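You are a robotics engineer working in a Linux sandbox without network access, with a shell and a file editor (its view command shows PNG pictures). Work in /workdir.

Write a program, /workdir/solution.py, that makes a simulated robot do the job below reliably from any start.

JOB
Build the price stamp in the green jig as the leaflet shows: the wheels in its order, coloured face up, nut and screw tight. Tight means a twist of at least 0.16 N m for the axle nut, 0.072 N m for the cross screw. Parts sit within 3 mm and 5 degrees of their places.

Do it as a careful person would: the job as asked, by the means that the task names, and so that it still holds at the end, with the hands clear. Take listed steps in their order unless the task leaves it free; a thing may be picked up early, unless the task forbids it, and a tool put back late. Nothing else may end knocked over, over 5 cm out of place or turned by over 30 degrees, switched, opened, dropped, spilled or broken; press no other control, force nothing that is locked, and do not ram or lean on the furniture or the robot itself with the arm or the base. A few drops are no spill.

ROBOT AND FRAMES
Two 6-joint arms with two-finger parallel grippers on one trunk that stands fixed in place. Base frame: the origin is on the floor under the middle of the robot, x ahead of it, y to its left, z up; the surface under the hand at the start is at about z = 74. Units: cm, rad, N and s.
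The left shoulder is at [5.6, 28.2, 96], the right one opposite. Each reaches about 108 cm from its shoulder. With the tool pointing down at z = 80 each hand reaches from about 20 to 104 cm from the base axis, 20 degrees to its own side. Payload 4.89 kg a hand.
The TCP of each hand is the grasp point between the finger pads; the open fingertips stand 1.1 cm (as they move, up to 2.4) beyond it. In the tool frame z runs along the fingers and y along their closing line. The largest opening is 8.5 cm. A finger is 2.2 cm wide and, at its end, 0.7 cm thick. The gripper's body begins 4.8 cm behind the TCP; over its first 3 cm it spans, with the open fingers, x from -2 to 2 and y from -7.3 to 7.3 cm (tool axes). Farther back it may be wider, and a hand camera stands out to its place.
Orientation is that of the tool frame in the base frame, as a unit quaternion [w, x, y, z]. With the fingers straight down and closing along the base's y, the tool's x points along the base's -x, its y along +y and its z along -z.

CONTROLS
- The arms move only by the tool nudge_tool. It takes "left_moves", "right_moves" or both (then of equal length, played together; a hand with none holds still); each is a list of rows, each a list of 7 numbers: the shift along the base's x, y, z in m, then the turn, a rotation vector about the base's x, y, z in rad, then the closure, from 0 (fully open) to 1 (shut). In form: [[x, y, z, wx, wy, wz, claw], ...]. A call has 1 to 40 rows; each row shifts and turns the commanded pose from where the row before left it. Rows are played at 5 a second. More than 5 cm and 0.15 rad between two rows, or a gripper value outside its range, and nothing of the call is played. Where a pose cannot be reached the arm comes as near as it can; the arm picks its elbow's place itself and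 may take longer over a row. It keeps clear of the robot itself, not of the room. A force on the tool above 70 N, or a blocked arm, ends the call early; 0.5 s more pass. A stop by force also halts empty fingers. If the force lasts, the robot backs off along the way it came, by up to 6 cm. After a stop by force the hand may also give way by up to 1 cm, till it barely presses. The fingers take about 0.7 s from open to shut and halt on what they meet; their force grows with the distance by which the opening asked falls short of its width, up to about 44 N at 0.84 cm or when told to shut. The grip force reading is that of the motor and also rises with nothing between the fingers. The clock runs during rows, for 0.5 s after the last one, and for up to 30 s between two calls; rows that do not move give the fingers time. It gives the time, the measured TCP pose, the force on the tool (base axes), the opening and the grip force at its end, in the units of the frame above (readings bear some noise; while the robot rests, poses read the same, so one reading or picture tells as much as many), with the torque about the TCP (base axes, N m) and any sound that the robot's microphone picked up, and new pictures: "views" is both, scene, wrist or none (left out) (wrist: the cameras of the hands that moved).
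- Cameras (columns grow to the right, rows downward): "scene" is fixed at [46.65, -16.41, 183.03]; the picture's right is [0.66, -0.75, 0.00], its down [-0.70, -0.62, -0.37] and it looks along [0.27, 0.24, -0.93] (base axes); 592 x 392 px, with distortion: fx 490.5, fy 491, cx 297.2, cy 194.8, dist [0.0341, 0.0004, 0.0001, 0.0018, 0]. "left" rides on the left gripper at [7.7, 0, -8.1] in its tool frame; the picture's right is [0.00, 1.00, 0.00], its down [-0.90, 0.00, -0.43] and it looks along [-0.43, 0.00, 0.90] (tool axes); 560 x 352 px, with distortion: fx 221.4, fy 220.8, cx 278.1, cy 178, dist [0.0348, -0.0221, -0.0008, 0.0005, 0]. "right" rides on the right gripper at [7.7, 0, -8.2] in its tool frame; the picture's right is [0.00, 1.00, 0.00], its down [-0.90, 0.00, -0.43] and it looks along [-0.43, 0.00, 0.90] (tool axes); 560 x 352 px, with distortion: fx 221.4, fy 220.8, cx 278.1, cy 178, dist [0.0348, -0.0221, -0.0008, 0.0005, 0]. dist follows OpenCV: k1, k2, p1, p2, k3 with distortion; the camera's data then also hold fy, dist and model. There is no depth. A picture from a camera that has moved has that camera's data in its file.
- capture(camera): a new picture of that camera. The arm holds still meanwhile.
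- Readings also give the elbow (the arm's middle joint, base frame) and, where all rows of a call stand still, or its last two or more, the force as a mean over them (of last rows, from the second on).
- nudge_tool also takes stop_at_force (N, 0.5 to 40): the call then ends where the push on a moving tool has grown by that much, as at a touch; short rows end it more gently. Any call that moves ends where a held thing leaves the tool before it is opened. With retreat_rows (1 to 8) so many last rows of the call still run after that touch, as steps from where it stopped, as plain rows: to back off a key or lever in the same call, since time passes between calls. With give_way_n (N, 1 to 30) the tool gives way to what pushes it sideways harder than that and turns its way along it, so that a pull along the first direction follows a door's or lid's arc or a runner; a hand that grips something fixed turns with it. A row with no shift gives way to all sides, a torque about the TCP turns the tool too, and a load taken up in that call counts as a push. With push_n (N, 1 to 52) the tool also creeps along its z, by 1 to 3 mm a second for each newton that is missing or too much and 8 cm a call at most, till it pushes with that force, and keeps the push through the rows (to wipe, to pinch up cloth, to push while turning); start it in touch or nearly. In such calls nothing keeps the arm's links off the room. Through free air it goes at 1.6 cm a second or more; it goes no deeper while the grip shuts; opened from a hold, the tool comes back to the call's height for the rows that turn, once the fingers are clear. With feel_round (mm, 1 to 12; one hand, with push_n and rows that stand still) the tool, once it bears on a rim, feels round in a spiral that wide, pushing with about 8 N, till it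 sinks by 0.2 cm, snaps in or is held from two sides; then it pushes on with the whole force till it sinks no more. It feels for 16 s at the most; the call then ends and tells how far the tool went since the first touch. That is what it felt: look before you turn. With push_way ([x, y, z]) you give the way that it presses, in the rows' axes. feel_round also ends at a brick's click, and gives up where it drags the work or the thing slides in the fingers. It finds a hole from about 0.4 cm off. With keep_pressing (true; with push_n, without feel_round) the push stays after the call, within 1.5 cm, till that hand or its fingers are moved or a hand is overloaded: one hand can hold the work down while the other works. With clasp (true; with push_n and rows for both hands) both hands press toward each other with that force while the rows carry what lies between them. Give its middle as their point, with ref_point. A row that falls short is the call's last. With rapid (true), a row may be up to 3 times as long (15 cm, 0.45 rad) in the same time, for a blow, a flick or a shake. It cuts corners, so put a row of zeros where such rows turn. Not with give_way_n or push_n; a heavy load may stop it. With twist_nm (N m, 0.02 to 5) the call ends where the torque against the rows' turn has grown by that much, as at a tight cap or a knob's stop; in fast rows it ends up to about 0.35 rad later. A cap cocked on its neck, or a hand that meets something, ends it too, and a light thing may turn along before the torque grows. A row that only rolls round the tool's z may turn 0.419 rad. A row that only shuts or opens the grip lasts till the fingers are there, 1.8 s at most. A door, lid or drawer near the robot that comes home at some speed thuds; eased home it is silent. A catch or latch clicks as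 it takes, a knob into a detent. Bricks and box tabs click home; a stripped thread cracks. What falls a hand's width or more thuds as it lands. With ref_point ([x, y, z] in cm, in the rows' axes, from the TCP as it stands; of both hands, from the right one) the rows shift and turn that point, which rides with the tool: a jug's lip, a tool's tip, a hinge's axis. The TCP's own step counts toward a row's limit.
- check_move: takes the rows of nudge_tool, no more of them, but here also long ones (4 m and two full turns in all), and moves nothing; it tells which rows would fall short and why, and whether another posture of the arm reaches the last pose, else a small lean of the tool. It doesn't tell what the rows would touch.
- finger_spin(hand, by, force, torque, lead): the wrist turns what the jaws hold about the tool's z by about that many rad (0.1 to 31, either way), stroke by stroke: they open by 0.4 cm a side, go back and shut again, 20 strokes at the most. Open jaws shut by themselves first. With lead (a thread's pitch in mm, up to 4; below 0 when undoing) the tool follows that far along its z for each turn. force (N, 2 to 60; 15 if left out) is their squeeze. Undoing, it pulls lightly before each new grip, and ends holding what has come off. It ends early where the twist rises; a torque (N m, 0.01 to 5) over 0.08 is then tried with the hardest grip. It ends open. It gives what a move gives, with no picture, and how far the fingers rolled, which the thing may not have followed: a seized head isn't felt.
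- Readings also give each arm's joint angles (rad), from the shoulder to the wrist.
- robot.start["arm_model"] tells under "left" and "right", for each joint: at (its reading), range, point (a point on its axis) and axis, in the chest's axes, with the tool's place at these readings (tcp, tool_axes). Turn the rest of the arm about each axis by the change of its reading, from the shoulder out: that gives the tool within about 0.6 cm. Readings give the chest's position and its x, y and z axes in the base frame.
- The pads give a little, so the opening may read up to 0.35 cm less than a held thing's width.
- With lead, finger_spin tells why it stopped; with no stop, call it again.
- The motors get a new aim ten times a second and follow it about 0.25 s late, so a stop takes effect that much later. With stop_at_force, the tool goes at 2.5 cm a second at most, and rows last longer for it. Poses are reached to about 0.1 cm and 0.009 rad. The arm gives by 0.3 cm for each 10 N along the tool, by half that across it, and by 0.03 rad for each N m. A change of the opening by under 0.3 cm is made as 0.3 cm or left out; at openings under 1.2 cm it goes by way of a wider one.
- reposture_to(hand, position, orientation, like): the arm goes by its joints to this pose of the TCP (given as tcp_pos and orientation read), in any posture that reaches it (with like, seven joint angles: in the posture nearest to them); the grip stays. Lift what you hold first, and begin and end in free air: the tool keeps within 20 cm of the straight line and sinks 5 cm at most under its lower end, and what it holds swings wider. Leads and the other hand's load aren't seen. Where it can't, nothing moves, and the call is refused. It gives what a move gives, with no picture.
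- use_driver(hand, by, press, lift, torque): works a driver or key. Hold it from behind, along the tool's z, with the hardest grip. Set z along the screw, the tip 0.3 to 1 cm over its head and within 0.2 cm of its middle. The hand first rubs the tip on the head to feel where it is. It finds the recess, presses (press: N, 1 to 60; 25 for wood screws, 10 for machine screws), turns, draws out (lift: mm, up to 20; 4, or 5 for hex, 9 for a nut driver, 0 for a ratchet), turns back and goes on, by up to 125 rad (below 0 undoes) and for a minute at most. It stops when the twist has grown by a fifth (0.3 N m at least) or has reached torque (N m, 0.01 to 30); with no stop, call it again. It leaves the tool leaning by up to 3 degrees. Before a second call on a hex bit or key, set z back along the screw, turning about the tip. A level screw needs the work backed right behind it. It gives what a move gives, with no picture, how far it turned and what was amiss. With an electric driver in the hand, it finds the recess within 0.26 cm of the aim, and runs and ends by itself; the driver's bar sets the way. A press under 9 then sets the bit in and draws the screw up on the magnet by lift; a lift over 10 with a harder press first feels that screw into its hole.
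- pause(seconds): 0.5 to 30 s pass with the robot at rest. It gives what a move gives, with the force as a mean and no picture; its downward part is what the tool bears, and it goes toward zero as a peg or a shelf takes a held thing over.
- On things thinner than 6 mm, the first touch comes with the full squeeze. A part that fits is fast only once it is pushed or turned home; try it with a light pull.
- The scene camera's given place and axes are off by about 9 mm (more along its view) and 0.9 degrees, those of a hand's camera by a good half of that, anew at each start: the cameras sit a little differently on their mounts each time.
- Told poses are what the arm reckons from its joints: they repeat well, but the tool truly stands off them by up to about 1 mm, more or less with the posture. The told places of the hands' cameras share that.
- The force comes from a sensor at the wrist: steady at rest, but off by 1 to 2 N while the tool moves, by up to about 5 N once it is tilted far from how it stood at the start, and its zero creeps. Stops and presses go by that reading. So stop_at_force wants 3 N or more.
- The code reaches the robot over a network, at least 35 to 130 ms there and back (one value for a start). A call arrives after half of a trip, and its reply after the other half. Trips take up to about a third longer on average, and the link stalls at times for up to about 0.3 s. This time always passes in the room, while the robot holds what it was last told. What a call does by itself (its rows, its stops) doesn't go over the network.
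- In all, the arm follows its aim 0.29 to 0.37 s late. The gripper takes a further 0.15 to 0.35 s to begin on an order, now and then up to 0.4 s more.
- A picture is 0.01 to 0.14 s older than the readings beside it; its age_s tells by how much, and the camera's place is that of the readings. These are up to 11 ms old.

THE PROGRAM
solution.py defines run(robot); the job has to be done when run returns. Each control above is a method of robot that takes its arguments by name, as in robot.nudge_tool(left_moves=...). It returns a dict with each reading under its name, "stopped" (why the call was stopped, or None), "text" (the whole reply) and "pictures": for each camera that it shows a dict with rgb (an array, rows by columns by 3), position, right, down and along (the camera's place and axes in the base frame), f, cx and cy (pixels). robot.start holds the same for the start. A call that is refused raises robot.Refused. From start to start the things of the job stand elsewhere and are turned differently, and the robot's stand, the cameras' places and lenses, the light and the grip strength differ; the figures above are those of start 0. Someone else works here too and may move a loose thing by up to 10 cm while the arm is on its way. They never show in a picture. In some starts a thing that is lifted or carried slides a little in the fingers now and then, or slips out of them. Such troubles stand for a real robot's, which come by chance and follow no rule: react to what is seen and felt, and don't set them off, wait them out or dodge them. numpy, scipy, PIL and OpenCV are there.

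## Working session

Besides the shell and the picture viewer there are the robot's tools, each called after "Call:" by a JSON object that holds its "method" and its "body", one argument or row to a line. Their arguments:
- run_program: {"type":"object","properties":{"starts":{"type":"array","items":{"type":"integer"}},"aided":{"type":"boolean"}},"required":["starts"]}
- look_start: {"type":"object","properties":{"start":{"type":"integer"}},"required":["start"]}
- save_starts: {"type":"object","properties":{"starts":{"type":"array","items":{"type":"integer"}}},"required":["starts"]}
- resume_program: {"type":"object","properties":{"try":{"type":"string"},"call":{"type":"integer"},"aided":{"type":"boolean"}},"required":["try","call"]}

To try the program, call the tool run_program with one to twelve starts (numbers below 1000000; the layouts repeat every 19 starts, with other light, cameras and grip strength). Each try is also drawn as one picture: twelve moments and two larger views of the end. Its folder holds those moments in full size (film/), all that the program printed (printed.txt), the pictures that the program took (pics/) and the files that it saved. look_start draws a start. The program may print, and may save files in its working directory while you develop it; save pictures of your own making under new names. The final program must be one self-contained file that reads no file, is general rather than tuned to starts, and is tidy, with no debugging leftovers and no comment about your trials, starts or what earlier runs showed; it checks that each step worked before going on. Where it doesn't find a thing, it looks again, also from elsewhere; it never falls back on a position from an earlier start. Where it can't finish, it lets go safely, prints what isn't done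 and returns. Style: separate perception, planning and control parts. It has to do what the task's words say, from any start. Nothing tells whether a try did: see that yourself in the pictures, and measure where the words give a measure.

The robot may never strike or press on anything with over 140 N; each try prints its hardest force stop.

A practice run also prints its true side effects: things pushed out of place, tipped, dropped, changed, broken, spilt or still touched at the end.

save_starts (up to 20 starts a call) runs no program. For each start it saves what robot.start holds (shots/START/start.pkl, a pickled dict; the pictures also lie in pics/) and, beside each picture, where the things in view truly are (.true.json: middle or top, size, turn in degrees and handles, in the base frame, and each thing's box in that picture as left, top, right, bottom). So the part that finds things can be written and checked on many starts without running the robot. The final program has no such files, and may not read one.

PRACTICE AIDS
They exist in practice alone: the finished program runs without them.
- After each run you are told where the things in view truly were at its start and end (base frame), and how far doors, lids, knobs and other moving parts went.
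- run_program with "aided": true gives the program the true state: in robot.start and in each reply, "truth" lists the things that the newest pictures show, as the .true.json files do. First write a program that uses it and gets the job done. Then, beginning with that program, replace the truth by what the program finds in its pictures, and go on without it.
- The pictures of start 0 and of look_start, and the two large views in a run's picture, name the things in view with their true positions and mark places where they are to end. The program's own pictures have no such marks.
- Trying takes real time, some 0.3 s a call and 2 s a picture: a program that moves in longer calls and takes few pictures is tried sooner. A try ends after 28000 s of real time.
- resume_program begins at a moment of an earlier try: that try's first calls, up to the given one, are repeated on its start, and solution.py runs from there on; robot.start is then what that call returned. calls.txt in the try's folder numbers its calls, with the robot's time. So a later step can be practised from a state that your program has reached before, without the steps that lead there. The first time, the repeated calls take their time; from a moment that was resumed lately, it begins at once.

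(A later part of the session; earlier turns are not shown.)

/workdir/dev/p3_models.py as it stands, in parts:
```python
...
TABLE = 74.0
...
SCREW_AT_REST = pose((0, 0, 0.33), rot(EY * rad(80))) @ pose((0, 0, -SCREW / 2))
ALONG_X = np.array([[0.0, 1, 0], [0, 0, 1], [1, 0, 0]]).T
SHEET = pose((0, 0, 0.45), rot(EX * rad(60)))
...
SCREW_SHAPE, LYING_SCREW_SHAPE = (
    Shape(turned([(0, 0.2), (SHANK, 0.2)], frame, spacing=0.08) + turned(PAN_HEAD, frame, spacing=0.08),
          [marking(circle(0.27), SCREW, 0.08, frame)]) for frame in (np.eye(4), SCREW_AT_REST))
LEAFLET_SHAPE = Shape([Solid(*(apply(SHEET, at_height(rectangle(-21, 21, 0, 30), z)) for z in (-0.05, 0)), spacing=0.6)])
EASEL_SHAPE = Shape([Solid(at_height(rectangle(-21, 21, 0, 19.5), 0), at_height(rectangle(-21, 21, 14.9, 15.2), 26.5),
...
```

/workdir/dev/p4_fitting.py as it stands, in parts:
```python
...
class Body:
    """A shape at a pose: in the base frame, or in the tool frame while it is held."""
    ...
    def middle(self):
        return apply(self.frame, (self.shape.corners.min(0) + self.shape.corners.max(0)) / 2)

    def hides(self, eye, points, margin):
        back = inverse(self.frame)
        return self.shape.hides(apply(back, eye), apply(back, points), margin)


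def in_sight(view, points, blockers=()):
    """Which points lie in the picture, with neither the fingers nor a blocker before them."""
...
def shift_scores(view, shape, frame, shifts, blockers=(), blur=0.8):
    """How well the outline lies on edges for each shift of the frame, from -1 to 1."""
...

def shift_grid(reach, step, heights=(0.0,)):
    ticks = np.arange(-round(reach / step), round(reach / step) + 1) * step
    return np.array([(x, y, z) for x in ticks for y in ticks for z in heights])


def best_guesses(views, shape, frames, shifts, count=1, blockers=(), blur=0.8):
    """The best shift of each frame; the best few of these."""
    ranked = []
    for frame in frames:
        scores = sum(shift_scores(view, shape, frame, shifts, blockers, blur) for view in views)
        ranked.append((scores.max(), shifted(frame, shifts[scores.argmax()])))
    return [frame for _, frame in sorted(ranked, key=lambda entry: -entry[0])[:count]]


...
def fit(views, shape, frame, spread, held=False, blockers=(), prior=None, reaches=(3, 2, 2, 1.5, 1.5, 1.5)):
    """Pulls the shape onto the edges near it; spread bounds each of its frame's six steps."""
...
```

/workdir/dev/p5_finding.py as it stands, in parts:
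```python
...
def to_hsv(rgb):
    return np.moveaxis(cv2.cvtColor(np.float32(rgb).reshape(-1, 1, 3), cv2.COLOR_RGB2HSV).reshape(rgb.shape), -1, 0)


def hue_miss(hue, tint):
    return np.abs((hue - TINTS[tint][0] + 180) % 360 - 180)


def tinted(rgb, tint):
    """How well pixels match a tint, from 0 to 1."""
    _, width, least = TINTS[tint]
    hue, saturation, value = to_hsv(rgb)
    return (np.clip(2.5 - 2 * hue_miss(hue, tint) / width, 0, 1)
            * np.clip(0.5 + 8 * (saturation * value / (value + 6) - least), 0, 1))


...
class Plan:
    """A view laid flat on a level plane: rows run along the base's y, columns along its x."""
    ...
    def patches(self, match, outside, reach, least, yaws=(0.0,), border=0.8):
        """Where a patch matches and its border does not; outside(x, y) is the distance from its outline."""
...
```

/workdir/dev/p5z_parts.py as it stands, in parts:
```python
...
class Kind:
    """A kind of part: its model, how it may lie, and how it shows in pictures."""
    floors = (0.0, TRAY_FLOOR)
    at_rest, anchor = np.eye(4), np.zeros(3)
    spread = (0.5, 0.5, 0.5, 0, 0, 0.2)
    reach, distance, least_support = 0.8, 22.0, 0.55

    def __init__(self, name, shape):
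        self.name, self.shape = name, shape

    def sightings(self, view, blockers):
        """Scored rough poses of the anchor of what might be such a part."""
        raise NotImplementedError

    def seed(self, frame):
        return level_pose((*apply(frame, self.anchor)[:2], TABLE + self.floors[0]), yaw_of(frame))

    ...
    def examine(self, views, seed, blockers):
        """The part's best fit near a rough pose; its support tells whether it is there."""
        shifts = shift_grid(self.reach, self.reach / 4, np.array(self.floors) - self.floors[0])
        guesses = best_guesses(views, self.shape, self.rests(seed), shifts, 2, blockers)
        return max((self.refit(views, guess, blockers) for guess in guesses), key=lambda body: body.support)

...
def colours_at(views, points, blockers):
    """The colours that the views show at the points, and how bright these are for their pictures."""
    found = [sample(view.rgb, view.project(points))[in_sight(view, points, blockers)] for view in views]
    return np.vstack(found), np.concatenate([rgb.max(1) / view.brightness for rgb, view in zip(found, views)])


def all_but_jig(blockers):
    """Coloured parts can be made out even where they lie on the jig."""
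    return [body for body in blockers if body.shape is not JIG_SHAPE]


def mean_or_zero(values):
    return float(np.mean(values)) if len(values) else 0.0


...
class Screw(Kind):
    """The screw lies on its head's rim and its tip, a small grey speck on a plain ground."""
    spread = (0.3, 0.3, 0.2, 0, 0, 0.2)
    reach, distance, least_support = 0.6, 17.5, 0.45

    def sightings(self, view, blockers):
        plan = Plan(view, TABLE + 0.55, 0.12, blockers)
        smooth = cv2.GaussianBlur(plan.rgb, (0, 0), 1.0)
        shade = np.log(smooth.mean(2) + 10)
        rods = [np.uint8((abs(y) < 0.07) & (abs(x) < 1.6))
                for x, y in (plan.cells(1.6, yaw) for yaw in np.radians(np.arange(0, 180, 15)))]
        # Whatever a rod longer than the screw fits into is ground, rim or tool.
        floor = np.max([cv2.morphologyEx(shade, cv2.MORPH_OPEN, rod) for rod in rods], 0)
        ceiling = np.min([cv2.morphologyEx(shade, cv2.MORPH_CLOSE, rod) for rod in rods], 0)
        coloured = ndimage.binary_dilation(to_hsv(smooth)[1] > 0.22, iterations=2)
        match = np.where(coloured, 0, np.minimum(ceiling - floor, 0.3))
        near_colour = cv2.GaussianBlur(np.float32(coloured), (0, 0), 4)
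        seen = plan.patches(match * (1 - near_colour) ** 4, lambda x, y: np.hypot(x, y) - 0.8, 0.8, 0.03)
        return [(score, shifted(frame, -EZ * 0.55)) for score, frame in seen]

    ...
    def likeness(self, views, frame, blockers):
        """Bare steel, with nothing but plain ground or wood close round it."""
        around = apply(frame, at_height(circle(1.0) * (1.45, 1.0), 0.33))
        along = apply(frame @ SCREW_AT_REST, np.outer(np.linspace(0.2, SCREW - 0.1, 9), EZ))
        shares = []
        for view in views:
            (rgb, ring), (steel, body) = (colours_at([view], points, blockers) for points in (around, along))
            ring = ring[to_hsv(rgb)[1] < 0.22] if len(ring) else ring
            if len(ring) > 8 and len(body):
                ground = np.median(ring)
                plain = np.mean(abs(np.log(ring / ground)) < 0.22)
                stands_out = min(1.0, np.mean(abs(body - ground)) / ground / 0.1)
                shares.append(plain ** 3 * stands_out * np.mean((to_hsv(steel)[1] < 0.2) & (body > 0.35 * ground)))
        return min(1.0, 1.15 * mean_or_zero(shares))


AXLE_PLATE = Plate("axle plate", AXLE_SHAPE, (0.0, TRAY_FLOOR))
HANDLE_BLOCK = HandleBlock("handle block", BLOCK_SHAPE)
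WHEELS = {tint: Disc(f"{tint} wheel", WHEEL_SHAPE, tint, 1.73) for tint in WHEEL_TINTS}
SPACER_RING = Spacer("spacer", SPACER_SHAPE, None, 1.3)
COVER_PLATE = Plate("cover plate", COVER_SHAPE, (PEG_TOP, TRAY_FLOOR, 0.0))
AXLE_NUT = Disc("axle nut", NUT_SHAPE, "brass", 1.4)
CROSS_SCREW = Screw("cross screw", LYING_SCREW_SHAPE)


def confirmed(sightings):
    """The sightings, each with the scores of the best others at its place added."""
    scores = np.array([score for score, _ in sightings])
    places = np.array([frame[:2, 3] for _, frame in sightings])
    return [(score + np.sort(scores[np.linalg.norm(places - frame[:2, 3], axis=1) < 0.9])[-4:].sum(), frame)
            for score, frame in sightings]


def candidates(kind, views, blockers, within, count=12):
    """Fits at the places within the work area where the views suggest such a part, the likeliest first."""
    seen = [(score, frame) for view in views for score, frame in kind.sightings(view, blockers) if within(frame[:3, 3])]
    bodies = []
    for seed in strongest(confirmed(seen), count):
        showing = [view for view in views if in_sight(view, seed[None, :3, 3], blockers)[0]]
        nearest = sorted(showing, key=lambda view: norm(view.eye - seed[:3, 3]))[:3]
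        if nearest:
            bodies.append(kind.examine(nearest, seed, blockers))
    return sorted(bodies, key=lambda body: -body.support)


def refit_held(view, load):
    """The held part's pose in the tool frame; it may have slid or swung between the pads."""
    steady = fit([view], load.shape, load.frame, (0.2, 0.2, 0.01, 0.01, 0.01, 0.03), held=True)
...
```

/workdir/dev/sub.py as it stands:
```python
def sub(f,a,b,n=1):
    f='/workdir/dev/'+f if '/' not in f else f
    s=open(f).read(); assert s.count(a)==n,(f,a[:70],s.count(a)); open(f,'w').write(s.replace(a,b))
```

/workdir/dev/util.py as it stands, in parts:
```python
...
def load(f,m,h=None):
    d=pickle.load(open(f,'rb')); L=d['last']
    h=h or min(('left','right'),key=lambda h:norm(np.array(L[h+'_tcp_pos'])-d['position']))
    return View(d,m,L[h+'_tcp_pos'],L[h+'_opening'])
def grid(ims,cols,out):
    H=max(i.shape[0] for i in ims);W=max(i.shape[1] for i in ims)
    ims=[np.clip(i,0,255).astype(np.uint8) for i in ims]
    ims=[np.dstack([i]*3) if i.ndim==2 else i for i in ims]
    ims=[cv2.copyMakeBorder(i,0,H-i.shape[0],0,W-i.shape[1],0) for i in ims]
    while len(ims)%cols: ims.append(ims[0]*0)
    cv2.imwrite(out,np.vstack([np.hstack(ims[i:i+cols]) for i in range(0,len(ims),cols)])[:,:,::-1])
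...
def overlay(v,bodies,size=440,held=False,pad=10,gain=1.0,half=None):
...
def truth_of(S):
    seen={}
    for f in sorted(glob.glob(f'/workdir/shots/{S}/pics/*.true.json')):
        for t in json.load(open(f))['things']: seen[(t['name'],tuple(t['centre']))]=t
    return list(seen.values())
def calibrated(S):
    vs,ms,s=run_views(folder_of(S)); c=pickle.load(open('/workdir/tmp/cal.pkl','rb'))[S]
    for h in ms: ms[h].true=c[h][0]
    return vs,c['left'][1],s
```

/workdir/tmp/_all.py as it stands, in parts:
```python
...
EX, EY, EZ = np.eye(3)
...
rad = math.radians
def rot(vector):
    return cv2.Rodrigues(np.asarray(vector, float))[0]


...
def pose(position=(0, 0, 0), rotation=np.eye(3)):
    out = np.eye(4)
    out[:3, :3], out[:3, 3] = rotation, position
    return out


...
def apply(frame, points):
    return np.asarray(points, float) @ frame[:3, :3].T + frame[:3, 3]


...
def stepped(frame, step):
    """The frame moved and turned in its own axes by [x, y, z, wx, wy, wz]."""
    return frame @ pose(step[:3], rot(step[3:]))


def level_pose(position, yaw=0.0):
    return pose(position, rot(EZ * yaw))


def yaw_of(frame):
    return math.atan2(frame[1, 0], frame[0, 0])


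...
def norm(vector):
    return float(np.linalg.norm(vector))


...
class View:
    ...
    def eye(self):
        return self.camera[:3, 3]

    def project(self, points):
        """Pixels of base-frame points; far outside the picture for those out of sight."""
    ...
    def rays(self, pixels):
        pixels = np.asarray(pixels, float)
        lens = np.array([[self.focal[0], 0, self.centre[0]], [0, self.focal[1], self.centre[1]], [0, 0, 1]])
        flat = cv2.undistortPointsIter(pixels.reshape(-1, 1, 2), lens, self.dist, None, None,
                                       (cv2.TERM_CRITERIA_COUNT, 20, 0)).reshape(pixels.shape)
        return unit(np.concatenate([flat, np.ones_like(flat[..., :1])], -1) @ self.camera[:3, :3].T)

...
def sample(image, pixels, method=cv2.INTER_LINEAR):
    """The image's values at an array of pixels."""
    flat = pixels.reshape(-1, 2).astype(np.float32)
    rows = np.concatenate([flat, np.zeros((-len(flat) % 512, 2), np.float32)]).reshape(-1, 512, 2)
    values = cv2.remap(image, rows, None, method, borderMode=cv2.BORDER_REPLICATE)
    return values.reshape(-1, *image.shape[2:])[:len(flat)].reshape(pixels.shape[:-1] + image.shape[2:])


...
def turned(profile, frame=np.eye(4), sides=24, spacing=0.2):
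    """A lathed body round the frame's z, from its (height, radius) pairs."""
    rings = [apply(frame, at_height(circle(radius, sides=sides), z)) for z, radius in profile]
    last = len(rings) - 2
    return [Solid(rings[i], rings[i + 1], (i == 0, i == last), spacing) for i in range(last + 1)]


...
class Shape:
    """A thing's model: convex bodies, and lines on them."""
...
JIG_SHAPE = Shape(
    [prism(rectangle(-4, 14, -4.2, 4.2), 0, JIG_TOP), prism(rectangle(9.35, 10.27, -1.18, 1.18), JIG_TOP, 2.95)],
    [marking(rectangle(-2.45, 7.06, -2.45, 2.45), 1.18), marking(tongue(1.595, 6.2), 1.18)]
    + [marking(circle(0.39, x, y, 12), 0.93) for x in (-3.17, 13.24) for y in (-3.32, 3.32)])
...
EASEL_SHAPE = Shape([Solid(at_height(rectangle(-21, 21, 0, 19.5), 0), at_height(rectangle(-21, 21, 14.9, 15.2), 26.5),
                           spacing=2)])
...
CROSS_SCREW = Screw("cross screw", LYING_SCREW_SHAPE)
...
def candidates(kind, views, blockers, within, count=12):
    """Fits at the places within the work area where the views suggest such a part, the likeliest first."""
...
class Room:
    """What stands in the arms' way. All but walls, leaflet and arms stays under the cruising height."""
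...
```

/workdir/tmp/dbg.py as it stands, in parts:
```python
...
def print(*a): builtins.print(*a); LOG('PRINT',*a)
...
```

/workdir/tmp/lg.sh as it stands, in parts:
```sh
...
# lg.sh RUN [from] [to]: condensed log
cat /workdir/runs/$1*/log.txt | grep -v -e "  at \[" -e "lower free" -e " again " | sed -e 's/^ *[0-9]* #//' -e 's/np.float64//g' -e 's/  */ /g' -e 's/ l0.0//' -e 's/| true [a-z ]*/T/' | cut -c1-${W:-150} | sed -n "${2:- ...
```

View /workdir/tmp/a.png

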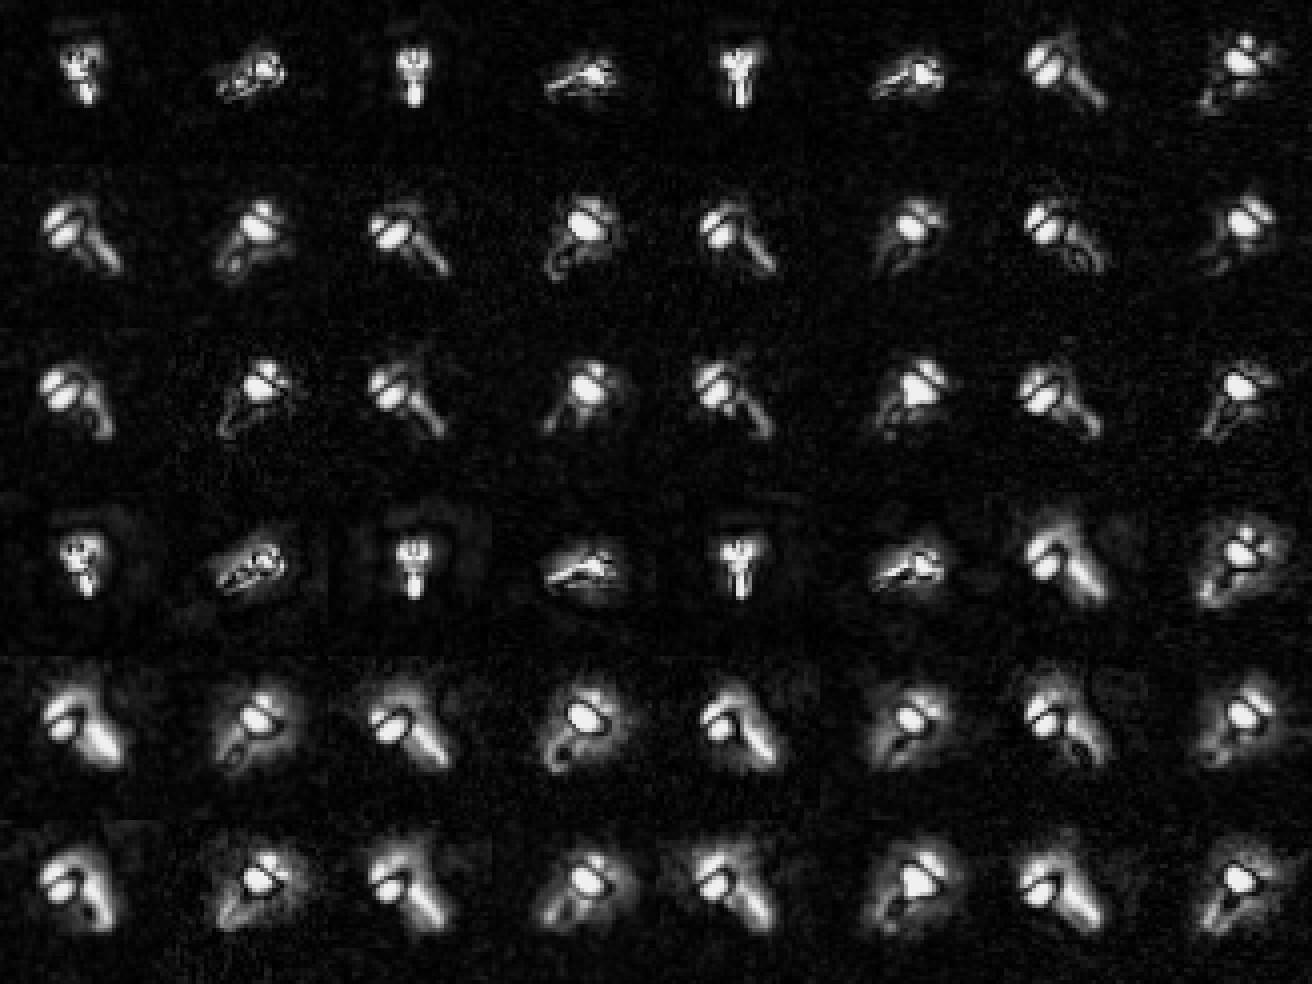

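```bash
cd /workdir; export OMP_NUM_THREADS=1 OPENBLAS_NUM_THREADS=1; python3 - <<'EOF'
exec(open('/workdir/dev/sub.py').read())
sub('dev/p3_models.py','ALONG_X = ','''DRIVER = 9.3
DRIVER_PROFILES = [[(0, 0.06), (0.45, 0.2), (4.3, 0.2)], [(4.3, 1.1), (4.45, 1.38), (5.4, 1.32)],
                   [(5.4, 1.32), (6.55, 1.7), (8.55, 1.76)], [(8.55, 1.76), (9.15, 1.3), (DRIVER, 0.75)]]
DRIVER_AT_REST = pose((0, 0, 1.35), rot(EY * rad(83))) @ pose((0, 0, -4.75))
ALONG_X = ''')
sub('dev/p3_models.py','LEAFLET_SHAPE = ','''DRIVER_SHAPE, LYING_DRIVER_SHAPE = (Shape(solid for profile in DRIVER_PROFILES for solid in turned(profile, frame))
                                    for frame in (np.eye(4), DRIVER_AT_REST))
LEAFLET_SHAPE = ''')
sub('dev/p4_fitting.py','''def best_guesses(views, shape, frames, shifts, count=1, blockers=(), blur=0.8):
    """The best shift of each frame; the best few of these."""
    ranked = []
    for frame in frames:
        scores = sum(shift_scores(view, shape, frame, shifts, blockers, blur) for view in views)
''','''def best_guesses(views, shape, frames, shifts, count=1, blockers=(), blur=0.8, measures=(shift_scores,)):
    """The best shift of each frame; the best few of these."""
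    ranked = []
    for frame in frames:
        scores = sum(measure(view, shape, frame, shifts, blockers, blur) for view in views for measure in measures)
''')
sub('dev/p4_fitting.py','def shift_grid(','''def detail_scores(view, shape, frame, shifts, blockers=(), blur=0.8):
    """How much of the colourless fine detail round a small shape its silhouette covers for each shift, from 0 to 1."""
    if "detail" not in view.cache:
        grey = np.clip(view.rgb.mean(2), 0, 255)
        detail = np.minimum(abs(np.log((grey + 10) / (cv2.medianBlur(np.uint8(grey), 11) + np.float32(10)))), 0.4)
        view.cache["detail"] = detail * ~coloured(cv2.GaussianBlur(view.rgb, (0, 0), blur), 1)
    body = Body(shape, frame)
    if not in_sight(view, body.middle[None], blockers)[0]:
        return np.zeros(len(shifts))
    centre = view.project(body.middle)
    around = centre + shift_grid(round(1.4 * view.focal[0] / norm(view.eye - body.middle)), 1)[:, :2]
    inside = around[body.hides(view.eye, view.eye + 100 * view.rays(around), 0.02)]
    found = sample(view.cache["detail"], inside + (view.project(body.middle + shifts) - centre)[:, None])
    return found.mean(1) / max(0.05, np.sort(sample(view.cache["detail"], around))[-len(inside):].mean())


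def shift_grid(''')
sub('dev/p5_finding.py','def hue_miss(','''def coloured(rgb, margin):
    """Which pixels of a picture lie within the margin of a clear colour."""
    return ndimage.binary_dilation(to_hsv(rgb)[1] > 0.22, iterations=margin)


def hue_miss(''')
sub('dev/p5z_parts.py','''    reach, distance, least_support = 0.8, 22.0, 0.55
''','''    reach, distance, least_support = 0.8, 22.0, 0.55
    measures = (shift_scores,)
''')
sub('dev/p5z_parts.py','self.rests(seed), shifts, 2, blockers)','self.rests(seed), shifts, 2, blockers, measures=self.measures)')
sub('dev/p5z_parts.py','''    spread = (0.3, 0.3, 0.2, 0, 0, 0.2)
    reach, distance, least_support = 0.6, 17.5, 0.45
''','''    reach, distance, least_support = 0.6, 17.5, 0.45
    measures = (shift_scores, detail_scores)
''')
sub('dev/p5z_parts.py','''        coloured = ndimage.binary_dilation(to_hsv(smooth)[1] > 0.22, iterations=2)
        match = np.where(coloured, 0, np.minimum(ceiling - floor, 0.3))
        near_colour = cv2.GaussianBlur(np.float32(coloured), (0, 0), 4)
''','''        match = np.where(coloured(smooth, 2), 0, np.minimum(ceiling - floor, 0.3))
        near_colour = cv2.GaussianBlur(np.float32(coloured(smooth, 2)), (0, 0), 4)
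''')
sub('dev/p5z_parts.py','''        return min(1.0, 1.15 * mean_or_zero(shares))

''','''        return min(1.0, 1.15 * mean_or_zero(shares))

    def refit(self, views, frame, blockers, spread=None):
        """Its edges are too faint to pull on, so the best pose close by is searched for."""
        turns = [stepped(frame, [0, 0, 0, 0, 0, turn]) for turn in (-0.14, -0.07, 0, 0.07, 0.14)]
        frame = best_guesses(views, self.shape, turns, shift_grid(0.16, 0.04), 1, blockers, measures=self.measures)[0]
        body = fit(views, self.shape, frame, np.zeros(6), blockers=blockers, reaches=(1.5,))
        covered = np.mean([detail_scores(view, self.shape, frame, np.zeros((1, 3)), blockers) for view in views])
        body.support = (body.support + covered) / 2 * self.likeness(views, frame, blockers)
        return body


class Screwdriver(Kind):
    """A stubby driver whose black handle has a red neck and a red end."""
    spread = (0.5, 0.5, 0.3, 0, 0.03, 0.15)
    reach, distance, least_support = 1.2, 24.0, 0.5
    anchor = np.array([2.0, 0, 1.6])

    def sightings(self, view, blockers):
        plan = Plan(view, TABLE + 2.4, 0.3, all_but_jig(blockers))
        red, black = tinted(plan.rgb, "red"), np.clip(3 - 6 * plan.rgb.max(2) / view.brightness, 0, 1)
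        return plan.patches(np.maximum(red, black), lambda x, y: np.maximum(abs(x) - 2.4, abs(y) - 1.6), 3.0, 0.35,
                            np.radians(np.arange(0, 180, 15)))

    def rests(self, seed):
        return [stepped(seed, [0, 0, 0, 0, 0, turn]) @ pose(self.anchor * (-1, 0, 0))
                for turn in np.radians(np.arange(0, 360, 12))]

    def likeness(self, views, frame, blockers):
        (neck, _), (_, grip) = (colours_at(views, apply(frame, shift_grid(0.3, 0.15) + (x, 0, z)), blockers)
                                for x, z in ((0.0, 2.65), (2.2, 3.3)))
        return min(1.0, 1.5 * mean_or_zero(tinted(neck, "red")), 1.5 * mean_or_zero(grip < 0.6)) if len(neck) else 0.0

''')
sub('dev/p5z_parts.py','''CROSS_SCREW = Screw("cross screw", LYING_SCREW_SHAPE)
''','''CROSS_SCREW = Screw("cross screw", LYING_SCREW_SHAPE)
SCREWDRIVER = Screwdriver("screwdriver", LYING_DRIVER_SHAPE)
''')
EOF
ls tmp/o1 tmp/o2 2>/dev/null | head; grep -l "candidates" tmp/t*.py; sed -n 1,40p tmp/t26.py
```

```text
tmp/o1
tmp/o2
tmp/t21.py
tmp/t22.py
tmp/t26.py
exec(open('/workdir/dev/util.py').read())
for S in (4,6):
    vs,J,s=calibrated(S); F=pickle.load(open('tmp/leaf.pkl','rb'))[S]; vs=[v for v in vs if v.tag=='sur']
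    t=[t for t in truth_of(S) if t['name']=='handle block'][0]; print(t)
    T=level_pose(t['centre'],rad(t['yaw']))@pose(rotation=rot(EY*rad(t['tilt'])))@pose((-3.15,0,-3.08)); print('knob',apply(T,HANDLE_BLOCK.anchor))
    for bl in ([Body(EASEL_SHAPE,F),Body(JIG_SHAPE,J)],[Body(EASEL_SHAPE,F)]):
        seen=[x for v in vs for x in HANDLE_BLOCK.sightings(v,bl)]
        print([(round(sc,2),np.round(f[:2,3],1).tolist(),round(np.degrees(yaw_of(f)))) for sc,f in sorted(confirmed(seen),key=lambda x:-x[0]) if norm(f[:2,3]-apply(T,HANDLE_BLOCK.anchor)[:2])<4])
        print([round(b.support,2) for b in candidates(HANDLE_BLOCK,vs,bl,lambda p:True)])
```

```bash
cd /workdir; export OMP_NUM_THREADS=1 OPENBLAS_NUM_THREADS=1; cat > tmp/t38.py <<'EOF'
exec(open('/workdir/dev/util.py').read())
import time
K={'d':SCREWDRIVER,'s':CROSS_SCREW}[sys.argv[1]]; ims=[]
for S in map(int,sys.argv[3:]):
    vs,J,s=calibrated(S); F=pickle.load(open('tmp/leaf.pkl','rb'))[S]; vs=[v for v in vs if v.tag=='sur']
    t=[t for t in truth_of(S) if (('driver' in t['name']) if K is SCREWDRIVER else t['name']=='cross screw')][0]; c=np.array(t['centre'])
    room=Room(); room.jig=Body(JIG_SHAPE,J); t0=time.time()
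    r=candidates(K,vs,[Body(EASEL_SHAPE,F),room.jig],room.holds)
    print(S,t['name'],c,t['yaw'],t['tilt'],'|',[('%.2f'%norm(b.frame[:2,3]-c[:2]),round(b.frame[2,3]-74,2),round(np.degrees(yaw_of(b.frame))),round(float(b.support),2)) for b in r[:3]],'%.0fs'%(time.time()-t0),flush=True)
    v=min([v for v in vs if in_sight(v,c[None])[0]],key=lambda v:norm(v.eye-c)); ims.append(overlay(v,r[:1],size=260,gain=1.5))
grid(ims,5,sys.argv[2])
EOF
python3 tmp/t38.py d tmp/a.png 0 1 2 3 4 5 6 7 8 9 > tmp/o1 & python3 tmp/t38.py d tmp/b.png 10 11 12 13 14 15 16 17 18 > tmp/o2; wait; cat tmp/o1 tmp/o2 | sed 's/np.float64//g'
```

```text
0 stubby screwdriver [ 72.3 -27.5  76.1] -90.0 0 | [('0.81', (2.1), 89, 0.22), ('2.13', (2.86), 85, 0.16), ('13.53', (2.2), 55, 0.14)] 7s
1 stubby screwdriver [ 69.1 -20.1  76.1] -91.0 0 | [('2.12', (2.8), 88, 0.21), ('0.33', (2.23), 88, 0.19), ('25.40', (2.34), 98, 0.02)] 4s
2 stubby screwdriver [ 61.1 -28.1  76.1] -78.0 0 | [('43.48', (2.45), -161, 0.13), ('63.21', (2.41), -67, 0.0), ('3.47', (2.33), -161, 0.0)] 4s
3 stubby screwdriver [ 63.1 -28.1  76.1] -92.0 0 | [('0.84', (2.3), 89, 0.21), ('0.55', (2.21), 86, 0.2), ('71.62', (2.84), -137, 0.01)] 4s
4 stubby screwdriver [ 67.3 -27.5  76.1] -90.0 0 | [('0.99', (2.12), 90, 0.21), ('0.53', (2.33), 88, 0.11), ('33.40', (2.92), -112, 0.0)] 6s
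5 stubby screwdriver [ 56.5 -30.3  76.1] -90.0 0 | [('60.55', (1.76), -97, 0.01), ('26.73', (2.87), 15, 0.0), ('3.54', (2.91), 179, 0.0)] 8s
6 stubby screwdriver [ 58.3 -33.2  76.1] -92.0 0 | [('0.59', (2.32), 89, 0.18), ('0.56', (2.18), 86, 0.15), ('30.47', (2.63), -80, 0.12)] 9s
7 stubby screwdriver [ 62.1 -28.5  76.1] -93.0 0 | [('59.26', (2.44), -67, 0.0), ('4.59', (2.34), -158, 0.0), ('10.94', (2.76), 81, 0.0)] 5s
8 stubby screwdriver [ 48.1 -35.3  76.1] -80.0 0 | [('3.24', (3.19), 101, 0.3), ('36.40', (2.27), 6, 0.14), ('36.22', (2.39), 2, 0.13)] 5s
9 stubby screwdriver [ 67.3 -32.5  76.1] -90.0 0 | [('0.83', (2.13), 91, 0.2), ('0.61', (2.01), 87, 0.15), ('37.84', (2.41), -70, 0.14)] 6s
10 stubby screwdriver [ 54.3 -26.9  76.1] -80.0 0 | [('12.29', (2.36), 88, 0.19), ('42.58', (2.23), -84, 0.03), ('42.77', (2.53), -80, 0.01)] 5s
11 stubby screwdriver [ 53.9 -20.9  76.1] -86.0 0 | [('3.27', (2.98), 94, 0.4), ('0.81', (2.25), 77, 0.29), ('42.08', (2.31), 39, 0.16)] 4s
12 stubby screwdriver [ 70.3 -32.3  76.1] -85.0 0 | [('0.26', (1.76), 95, 0.21), ('32.09', (2.63), 4, 0.14), ('31.00', (2.42), -10, 0.0)] 4s
13 stubby screwdriver [ 58.  -31.7  76.1] -75.0 0 | [('1.02', (2.39), 102, 0.16), ('24.07', (2.25), -177, 0.09), ('44.79', (2.23), -14, 0.0)] 5s
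14 stubby screwdriver [ 60.2 -33.7  76.1] -101.0 0 | [('2.71', (2.68), 83, 0.21), ('40.99', (2.36), -83, 0.0), ('28.54', (2.97), -36, 0.0)] 5s
15 stubby screwdriver [ 67.3 -27.5  76.1] -90.0 0 | [('0.83', (2.22), 91, 0.21), ('0.84', (2.24), 86, 0.11), ('60.82', (1.99), 179, 0.03)] 5s
16 stubby screwdriver [ 65.3 -32.   76.1] -82.0 0 | [('0.71', (2.45), 97, 0.2), ('27.75', (2.9), 37, 0.02), ('45.47', (3.03), 7, 0.0)] 5s
17 stubby screwdriver [ 51.4 -29.7  76.1] -69.0 0 | [('1.98', (2.04), 110, 0.44), ('15.73', (2.95), -84, 0.01), ('19.31', (2.77), 36, 0.01)] 7s
18 stubby screwdriver [ 67.3 -27.5  76.1] -90.0 0 | [('0.28', (2.4), 92, 0.19), ('0.39', (2.37), 91, 0.18), ('29.69', (2.83), -95, 0.09)] 6s
```

View /workdir/tmp/a.png

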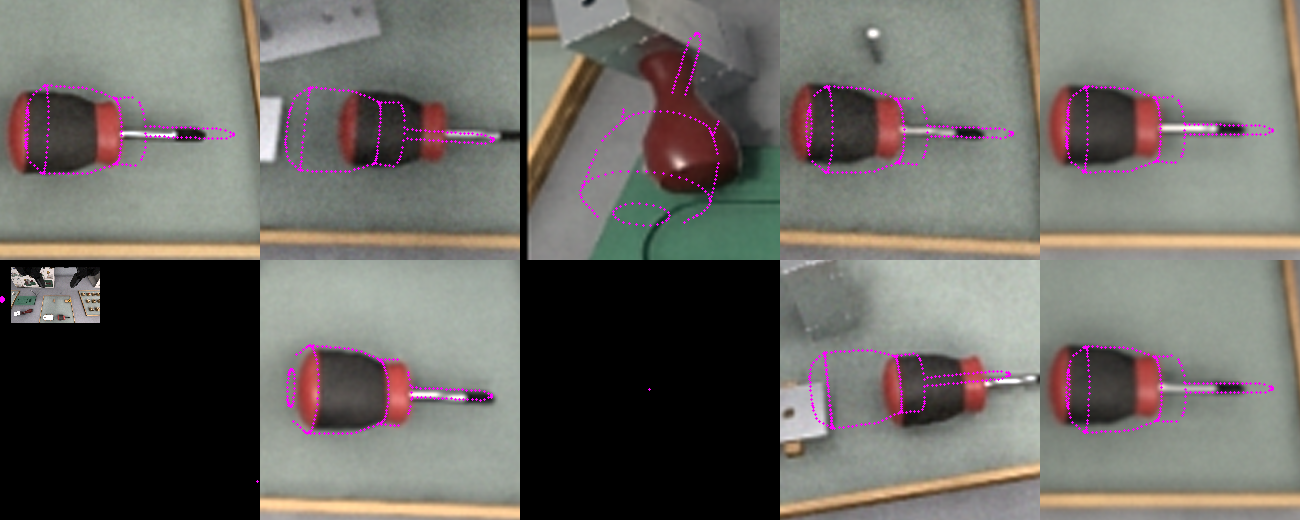

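```bash
cd /workdir; export OMP_NUM_THREADS=1 OPENBLAS_NUM_THREADS=1; python3 - <<'EOF'
exec(open('/workdir/dev/sub.py').read())
sub('dev/p5z_parts.py','''        return [stepped(seed, [0, 0, 0, 0, 0, turn]) @ pose(self.anchor * (-1, 0, 0))
''','''        return [level_pose((*seed[:2, 3], TABLE), yaw_of(seed) + turn) @ pose((-self.anchor[0], 0, 0))
''')
sub('dev/p5z_parts.py','''        red, black = tinted(plan.rgb, "red"), np.clip(3 - 6 * plan.rgb.max(2) / view.brightness, 0, 1)
        return plan.patches(np.maximum(red, black), lambda x, y: np.maximum(abs(x) - 2.4, abs(y) - 1.6), 3.0, 0.35,
                            np.radians(np.arange(0, 180, 15)))
''','''        red, black = tinted(plan.rgb, "red"), np.clip(4 - 5 * plan.rgb.max(2) / view.brightness, 0, 1)
        both = np.minimum(*(cv2.blur(np.float32(match), (21, 21)) for match in (red, black * (1 - red)))) > 0.04
        return plan.patches(np.maximum(red, black) * both, lambda x, y: np.maximum(abs(x) - 2.4, abs(y) - 1.6), 3.0, 0.35,
                            np.radians(np.arange(0, 180, 15)))
''')
sub('dev/p5z_parts.py','mean_or_zero(grip < 0.6)','mean_or_zero(grip < 0.8)')
EOF
python3 tmp/t38.py d tmp/a.png 0 1 2 3 4 5 6 7 8 9 > tmp/o1 & python3 tmp/t38.py d tmp/b.png 10 11 12 13 14 15 16 17 18 > tmp/o2; wait; cat tmp/o1 tmp/o2 | sed 's/np.float64//g'
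```

```text
0 stubby screwdriver [ 72.3 -27.5  76.1] -90.0 0 | [('0.08', (0.45), 90, 0.82), ('0.41', (-0.07), 90, 0.5), ('14.64', (0.45), 82, 0.27)] 11s
1 stubby screwdriver [ 69.1 -20.1  76.1] -91.0 0 | [('0.06', (0.35), 88, 0.74), ('27.23', (-0.26), -109, 0.31), ('62.05', (-0.7), 39, 0.09)] 8s
2 stubby screwdriver [ 61.1 -28.1  76.1] -78.0 0 | [('0.11', (0.41), 101, 0.87), ('61.15', (-0.48), 171, 0.08), ('46.33', (0.35), 53, 0.07)] 8s
3 stubby screwdriver [ 63.1 -28.1  76.1] -92.0 0 | [('0.12', (0.43), 87, 0.79), ('69.91', (0.01), -9, 0.04), ('69.62', (-0.2), 157, 0.01)] 6s
4 stubby screwdriver [ 67.3 -27.5  76.1] -90.0 0 | [('0.07', (0.39), 89, 0.84), ('25.76', (-0.07), -167, 0.26), ('69.16', (-0.05), -117, 0.04)] 7s
5 stubby screwdriver [ 56.5 -30.3  76.1] -90.0 0 | [('0.06', (0.55), 90, 0.84), ('29.67', (0.76), 105, 0.07), ('76.99', (0.05), -94, 0.07)] 11s
6 stubby screwdriver [ 58.3 -33.2  76.1] -92.0 0 | [('0.04', (0.35), 87, 0.82), ('29.94', (0.61), -95, 0.33), ('29.34', (0.63), -19, 0.24)] 9s
7 stubby screwdriver [ 62.1 -28.5  76.1] -93.0 0 | [('0.15', (0.41), 85, 0.73), ('14.67', (0.18), 111, 0.13), ('60.25', (0.53), -80, 0.04)] 6s
8 stubby screwdriver [ 48.1 -35.3  76.1] -80.0 0 | [('0.13', (0.46), 99, 0.85), ('0.13', (0.47), 99, 0.83), ('0.04', (0.42), 100, 0.77)] 10s
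9 stubby screwdriver [ 67.3 -32.5  76.1] -90.0 0 | [('0.10', (0.37), 89, 0.82), ('0.60', (-0.22), 90, 0.28), ('74.76', (0.24), 82, 0.05)] 11s
10 stubby screwdriver [ 54.3 -26.9  76.1] -80.0 0 | [('0.03', (0.45), 100, 0.84), ('12.80', (-0.19), 9, 0.31), ('13.79', (0.46), 115, 0.11)] 11s
11 stubby screwdriver [ 53.9 -20.9  76.1] -86.0 0 | [('0.08', (0.54), 93, 0.85), ('41.36', (0.41), -178, 0.12), ('60.14', (-0.49), 50, 0.08)] 9s
12 stubby screwdriver [ 70.3 -32.3  76.1] -85.0 0 | [('0.00', (0.43), 95, 0.86), ('69.86', (-0.31), -165, 0.1), ('79.20', (-0.08), -2, 0.06)] 8s
13 stubby screwdriver [ 58.  -31.7  76.1] -75.0 0 | [('0.22', (0.44), 105, 0.82), ('25.75', (-0.18), -160, 0.41), ('25.25', (0.75), -161, 0.14)] 8s
14 stubby screwdriver [ 60.2 -33.7  76.1] -101.0 0 | [('0.08', (0.52), 78, 0.84), ('29.07', (0.63), 67, 0.07), ('79.04', (1.02), -124, 0.02)] 10s
15 stubby screwdriver [ 67.3 -27.5  76.1] -90.0 0 | [('0.08', (0.39), 89, 0.84), ('72.23', (-0.45), 176, 0.13), ('58.61', (-0.47), 74, 0.09)] 7s
16 stubby screwdriver [ 65.3 -32.   76.1] -82.0 0 | [('0.17', (0.45), 98, 0.79), ('27.78', (0.19), 6, 0.27), ('70.94', (-0.19), -110, 0.03)] 8s
17 stubby screwdriver [ 51.4 -29.7  76.1] -69.0 0 | [('0.15', (0.44), 111, 0.7), ('16.72', (0.08), -85, 0.35), ('19.28', (0.39), -12, 0.14)] 10s
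18 stubby screwdriver [ 67.3 -27.5  76.1] -90.0 0 | [('0.07', (0.4), 88, 0.83), ('26.96', (-0.22), -81, 0.18), ('69.81', (0.06), -125, 0.17)] 11s
```

View /workdir/tmp/a.png

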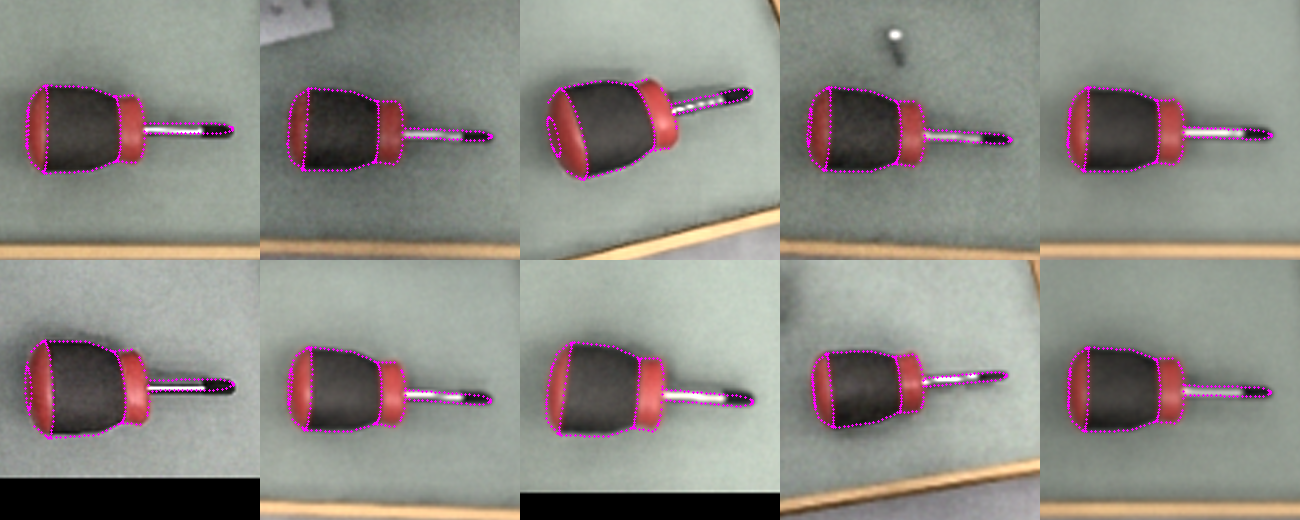

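```bash
cd /workdir; cat runs/012_start0/log.txt | cut -c1-330 | tail -32; echo; cat runs/013_start0/log.txt | cut -c1-300 | tail -30; grep -h "finger_spin" runs/0*/log.txt | cut -d' ' -f2- | sed 's/.*STOP//' | sort | uniq -c
```

```text
   TEXT fingers rolled: 16.005 / strokes: 7
yaw -16.43841849779812
{'name': 'cross screw', 'centre': [79.8, 4.2, 81.8], 'size': [0.9, 0.9, 1.8], 'yaw': 44.0, 'tilt': 0, 'foot_top_z': [80.9, 82.7]}
spin       t 1166.9 [79.86  4.22 84.52] F [-0.8, -0.88, 0.54] T [0.13, -0.1, 0.02] op 1.44 gf 0.1 | 
   TEXT fingers rolled: 15.184 / strokes: 6
yaw -166.33265531246545
{'name': 'cross screw', 'centre': [79.8, 4.2, 81.6], 'size': [0.9, 0.9, 1.8], 'yaw': -107.0, 'tilt': 0, 'foot_top_z': [80.7, 82.5]}
spin       t 1212.6 [79.86  4.2  84.45] F [-0.2, -1.23, -0.05] T [0.19, -0.01, 0.02] op 1.44 gf 0.0 | the twist at the wrist rose to the torque asked for
   TEXT fingers rolled: 6.65 / strokes: 5 / stopped: the twist at the wrist rose to the torque asked for
yaw -36.72493686418685
{'name': 'cross screw', 'centre': [79.8, 4.2, 81.5], 'size': [0.9, 0.9, 1.8], 'yaw': -150.0, 'tilt': 0, 'foot_top_z': [80.6, 82.4]}
gripped    t 1214.6 [79.86  4.2  84.45] F [-0.29, -1.24, 0.08] T [0.13, -0.02, 0.01] op 0.87 gf 43.8 | 
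twist      t 1215.9 [79.85  4.21 84.45] F [-0.3, -1.6, 0.2] T [0.21, -0.05, 0.01] op 0.87 gf 43.3 | stopped in row 4 (left hand): the torque grew by the amount asked; the commanded pose is now the measured one
   t0 0.01 yaw -38.536829935845425
   pause   t 1217.0 [79.85  4.21 84.45] F [-0.38, -1.31, 0.18] T [0.18, -0.03, 0.03] op 0.87 gf 43.9 | 
{'name': 'cross screw', 'centre': [79.8, 4.2, 81.5], 'size': [0.9, 0.9, 1.8], 'yaw': -151.0, 'tilt': 0, 'foot_top_z': [80.6, 82.4]}
twist      t 1218.2 [79.85  4.2  84.45] F [-0.6, -1.0, 0.0] T [0.11, -0.08, 0.0] op 0.87 gf 43.7 | stopped in row 4 (left hand): the torque grew by the amount asked; the commanded pose is now the measured one
   t0 0.03 yaw -39.87809583361903
   pause   t 1219.3 [79.85  4.2  84.45] F [-0.38, -1.08, 0.23] T [0.11, -0.03, 0.01] op 0.87 gf 43.4 | 
{'name': 'cross screw', 'centre': [79.8, 4.2, 81.5], 'size': [0.9, 0.9, 1.8], 'yaw': -151.0, 'tilt': 0, 'foot_top_z': [80.6, 82.4]}
twist      t 1227.7 [79.83  4.19 84.44] F [-0.2, -1.1, 0.2] T [0.14, -0.03, 0.09] op 0.87 gf 43.5 | 
   t0 0.01 yaw -74.15224063371238
   pause   t 1228.8 [79.83  4.19 84.44] F [-0.17, -1.0, 0.45] T [0.12, -0.02, 0.06] op 0.87 gf 44.1 | 
{'name': 'cross screw', 'centre': [79.8, 4.2, 81.5], 'size': [0.9, 0.9, 1.8], 'yaw': -156.0, 'tilt': 0, 'foot_top_z': [80.6, 82.4]}
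twist      t 1235.6 [79.82  4.21 84.43] F [-0.3, -0.5, -0.1] T [0.08, -0.05, 0.1] op 0.87 gf 43.8 | 
   t0 0.06 yaw -108.39178818220186
   pause   t 1236.7 [79.82  4.21 84.43] F [-0.26, -0.68, 0.03] T [0.09, -0.04, 0.08] op 0.87 gf 43.7 | 
{'name': 'cross screw', 'centre': [79.8, 4.2, 81.5], 'size': [0.9, 0.9, 1.8], 'yaw': -158.0, 'tilt': 0, 'foot_top_z': [80.6, 82.4]}
twist      t 1243.5 [79.82  4.18 84.42] F [-0.6, -0.8, 0.2] T [0.15, -0.07, 0.1] op 0.87 gf 44.1 | 
   t0 0.08 yaw -143.02134734818864
   pause   t 1244.6 [79.82  4.18 84.42] F [-0.6, -0.52, 0.15] T [0.09, -0.01, 0.06] op 0.87 gf 44.0 | 
{'name': 'cross screw', 'centre': [79.8, 4.2, 81.5], 'size': [0.9, 0.9, 1.8], 'yaw': -160.0, 'tilt': 0, 'foot_top_z': [80.6, 82.4]}

cw hand -40.5 Tz 0.11 [0.07 0.07 0.06 0.06] op 0.87 44.3 [-152.0, -95.0, -92.0, -91.0]
cw hand -42.5 Tz 0.12 [0.09 0.04 0.06 0.06] op 0.87 44.3 [-153.0, -95.0, -92.0, -91.0]
cw hand -44.4 Tz 0.12 [0.09 0.05 0.04 0.06] op 0.87 44.3 [-154.0, -95.0, -92.0, -91.0]
cw hand -46.5 Tz 0.11 [0.06 0.04 0.07 0.05] op 0.87 43.8 [-154.0, -95.0, -92.0, -91.0]
cw hand -48.5 Tz 0.11 [0.08 0.05 0.05 0.05] op 0.87 44.0 [-155.0, -95.0, -92.0, -91.0]
cw hand -50.4 Tz 0.1 [0.07 0.06 0.05 0.05] op 0.87 44.2 [-155.0, -95.0, -92.0, -91.0]
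cw hand -52.4 Tz 0.1 [0.06 0.05 0.04 0.05] op 0.87 43.1 [-156.0, -95.0, -92.0, -91.0]
cw hand -61.0 Tz 0.11 [0.06 0.06 0.05 0.04] op 0.87 43.4 [-156.0, -95.0, -92.0, -91.0]
cw hand -69.8 Tz 0.12 [0.06 0.03 0.05 0.04] op 0.87 44.3 [-157.0, -95.0, -92.0, -91.0]
cw hand -78.2 Tz 0.09 [0.06 0.05 0.04 0.04] op 0.87 44.3 [-157.0, -95.0, -92.0, -91.0]
cw hand -87.1 Tz 0.05 [0.04 0.03 0.03 0.03] op 0.87 43.9 [-157.0, -95.0, -92.0, -91.0]
cw hand -95.4 Tz 0.12 [0.08 0.07 0.07 0.07] op 0.87 43.6 [-157.0, -95.0, -92.0, -91.0]
cw hand -104.1 Tz 0.16 [0.08 0.07 0.07 0.07] op 0.87 43.8 [-158.0, -95.0, -92.0, -91.0]
open hand -104.1 Tz 0.02 [0.02 0.02 0.01 0.02] op 1.52 0.0 [-158.0, -94.0, -91.0, -91.0]
shut hand -104.0 Tz 0.04 [0.05 0.04 0.05 0.05] op 0.87 43.3 [-158.0, -95.0, -92.0, -91.0]
ccw hand -102.3 Tz -0.01 [0.01 0.01 0.03 0.03] op 0.87 43.9 [-157.0, -93.0, -90.0, -91.0]
ccw hand -100.2 Tz -0.01 [0.01 0.01 0.02 0.01] op 0.87 44.0 [-156.0, -93.0, -90.0, -91.0]
ccw hand -98.2 Tz -0.03 [0.   0.   0.01 0.01] op 0.87 43.7 [-156.0, -93.0, -90.0, -91.0]
ccw hand -96.1 Tz -0.03 [0.   0.01 0.   0.01] op 0.87 43.6 [-156.0, -93.0, -90.0, -90.0]
ccw hand -94.1 Tz -0.03 [ 0.   -0.01  0.    0.  ] op 0.87 43.9 [-155.0, -92.0, -89.0, -90.0]
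ccw hand -92.1 Tz -0.05 [-0.03 -0.02  0.    0.  ] op 0.87 43.7 [-154.0, -92.0, -89.0, -90.0]
ccw hand -90.2 Tz -0.06 [-0.03 -0.02  0.   -0.01] op 0.87 43.4 [-153.0, -92.0, -89.0, -90.0]
ccw hand -88.2 Tz -0.05 [-0.03 -0.02  0.   -0.01] op 0.87 43.9 [-152.0, -92.0, -89.0, -90.0]
ccw hand -79.6 Tz -0.07 [-0.02 -0.02 -0.02 -0.01] op 0.87 43.7 [-145.0, -91.0, -89.0, -90.0]
ccw hand -71.0 Tz -0.05 [-0.02 -0.03 -0.03 -0.02] op 0.87 43.9 [-137.0, -91.0, -89.0, -90.0]
ccw hand -62.6 Tz -0.03 [-0.03  0.    0.   -0.01] op 0.87 43.5 [-129.0, -91.0, -89.0, -89.0]
ccw hand -53.9 Tz -0.01 [-0.01  0.   -0.01 -0.01] op 0.87 43.4 [-120.0, -91.0, -89.0, -89.0]
ccw hand -45.1 Tz -0.02 [ 0.    0.   -0.01 -0.01] op 0.87 43.8 [-111.0, -91.0, -89.0, -89.0]
ccw hand -36.5 Tz 0.0 [0.02 0.   0.   0.01] op 0.87 43.9 [-103.0, -91.0, -89.0, -89.0]
open hand -36.5 Tz 0.0 [0.01 0.01 0.01 0.01] op 1.56 0.1 [-103.0, -91.0, -89.0, -89.0]
      1  finger_spin it turns too hard, or the strokes slip, at about 0.13 N m
      3  finger_spin it turns too hard, or the strokes slip, at about 0.14 N m
      6  finger_spin the twist at the wrist rose to the torque asked for
```

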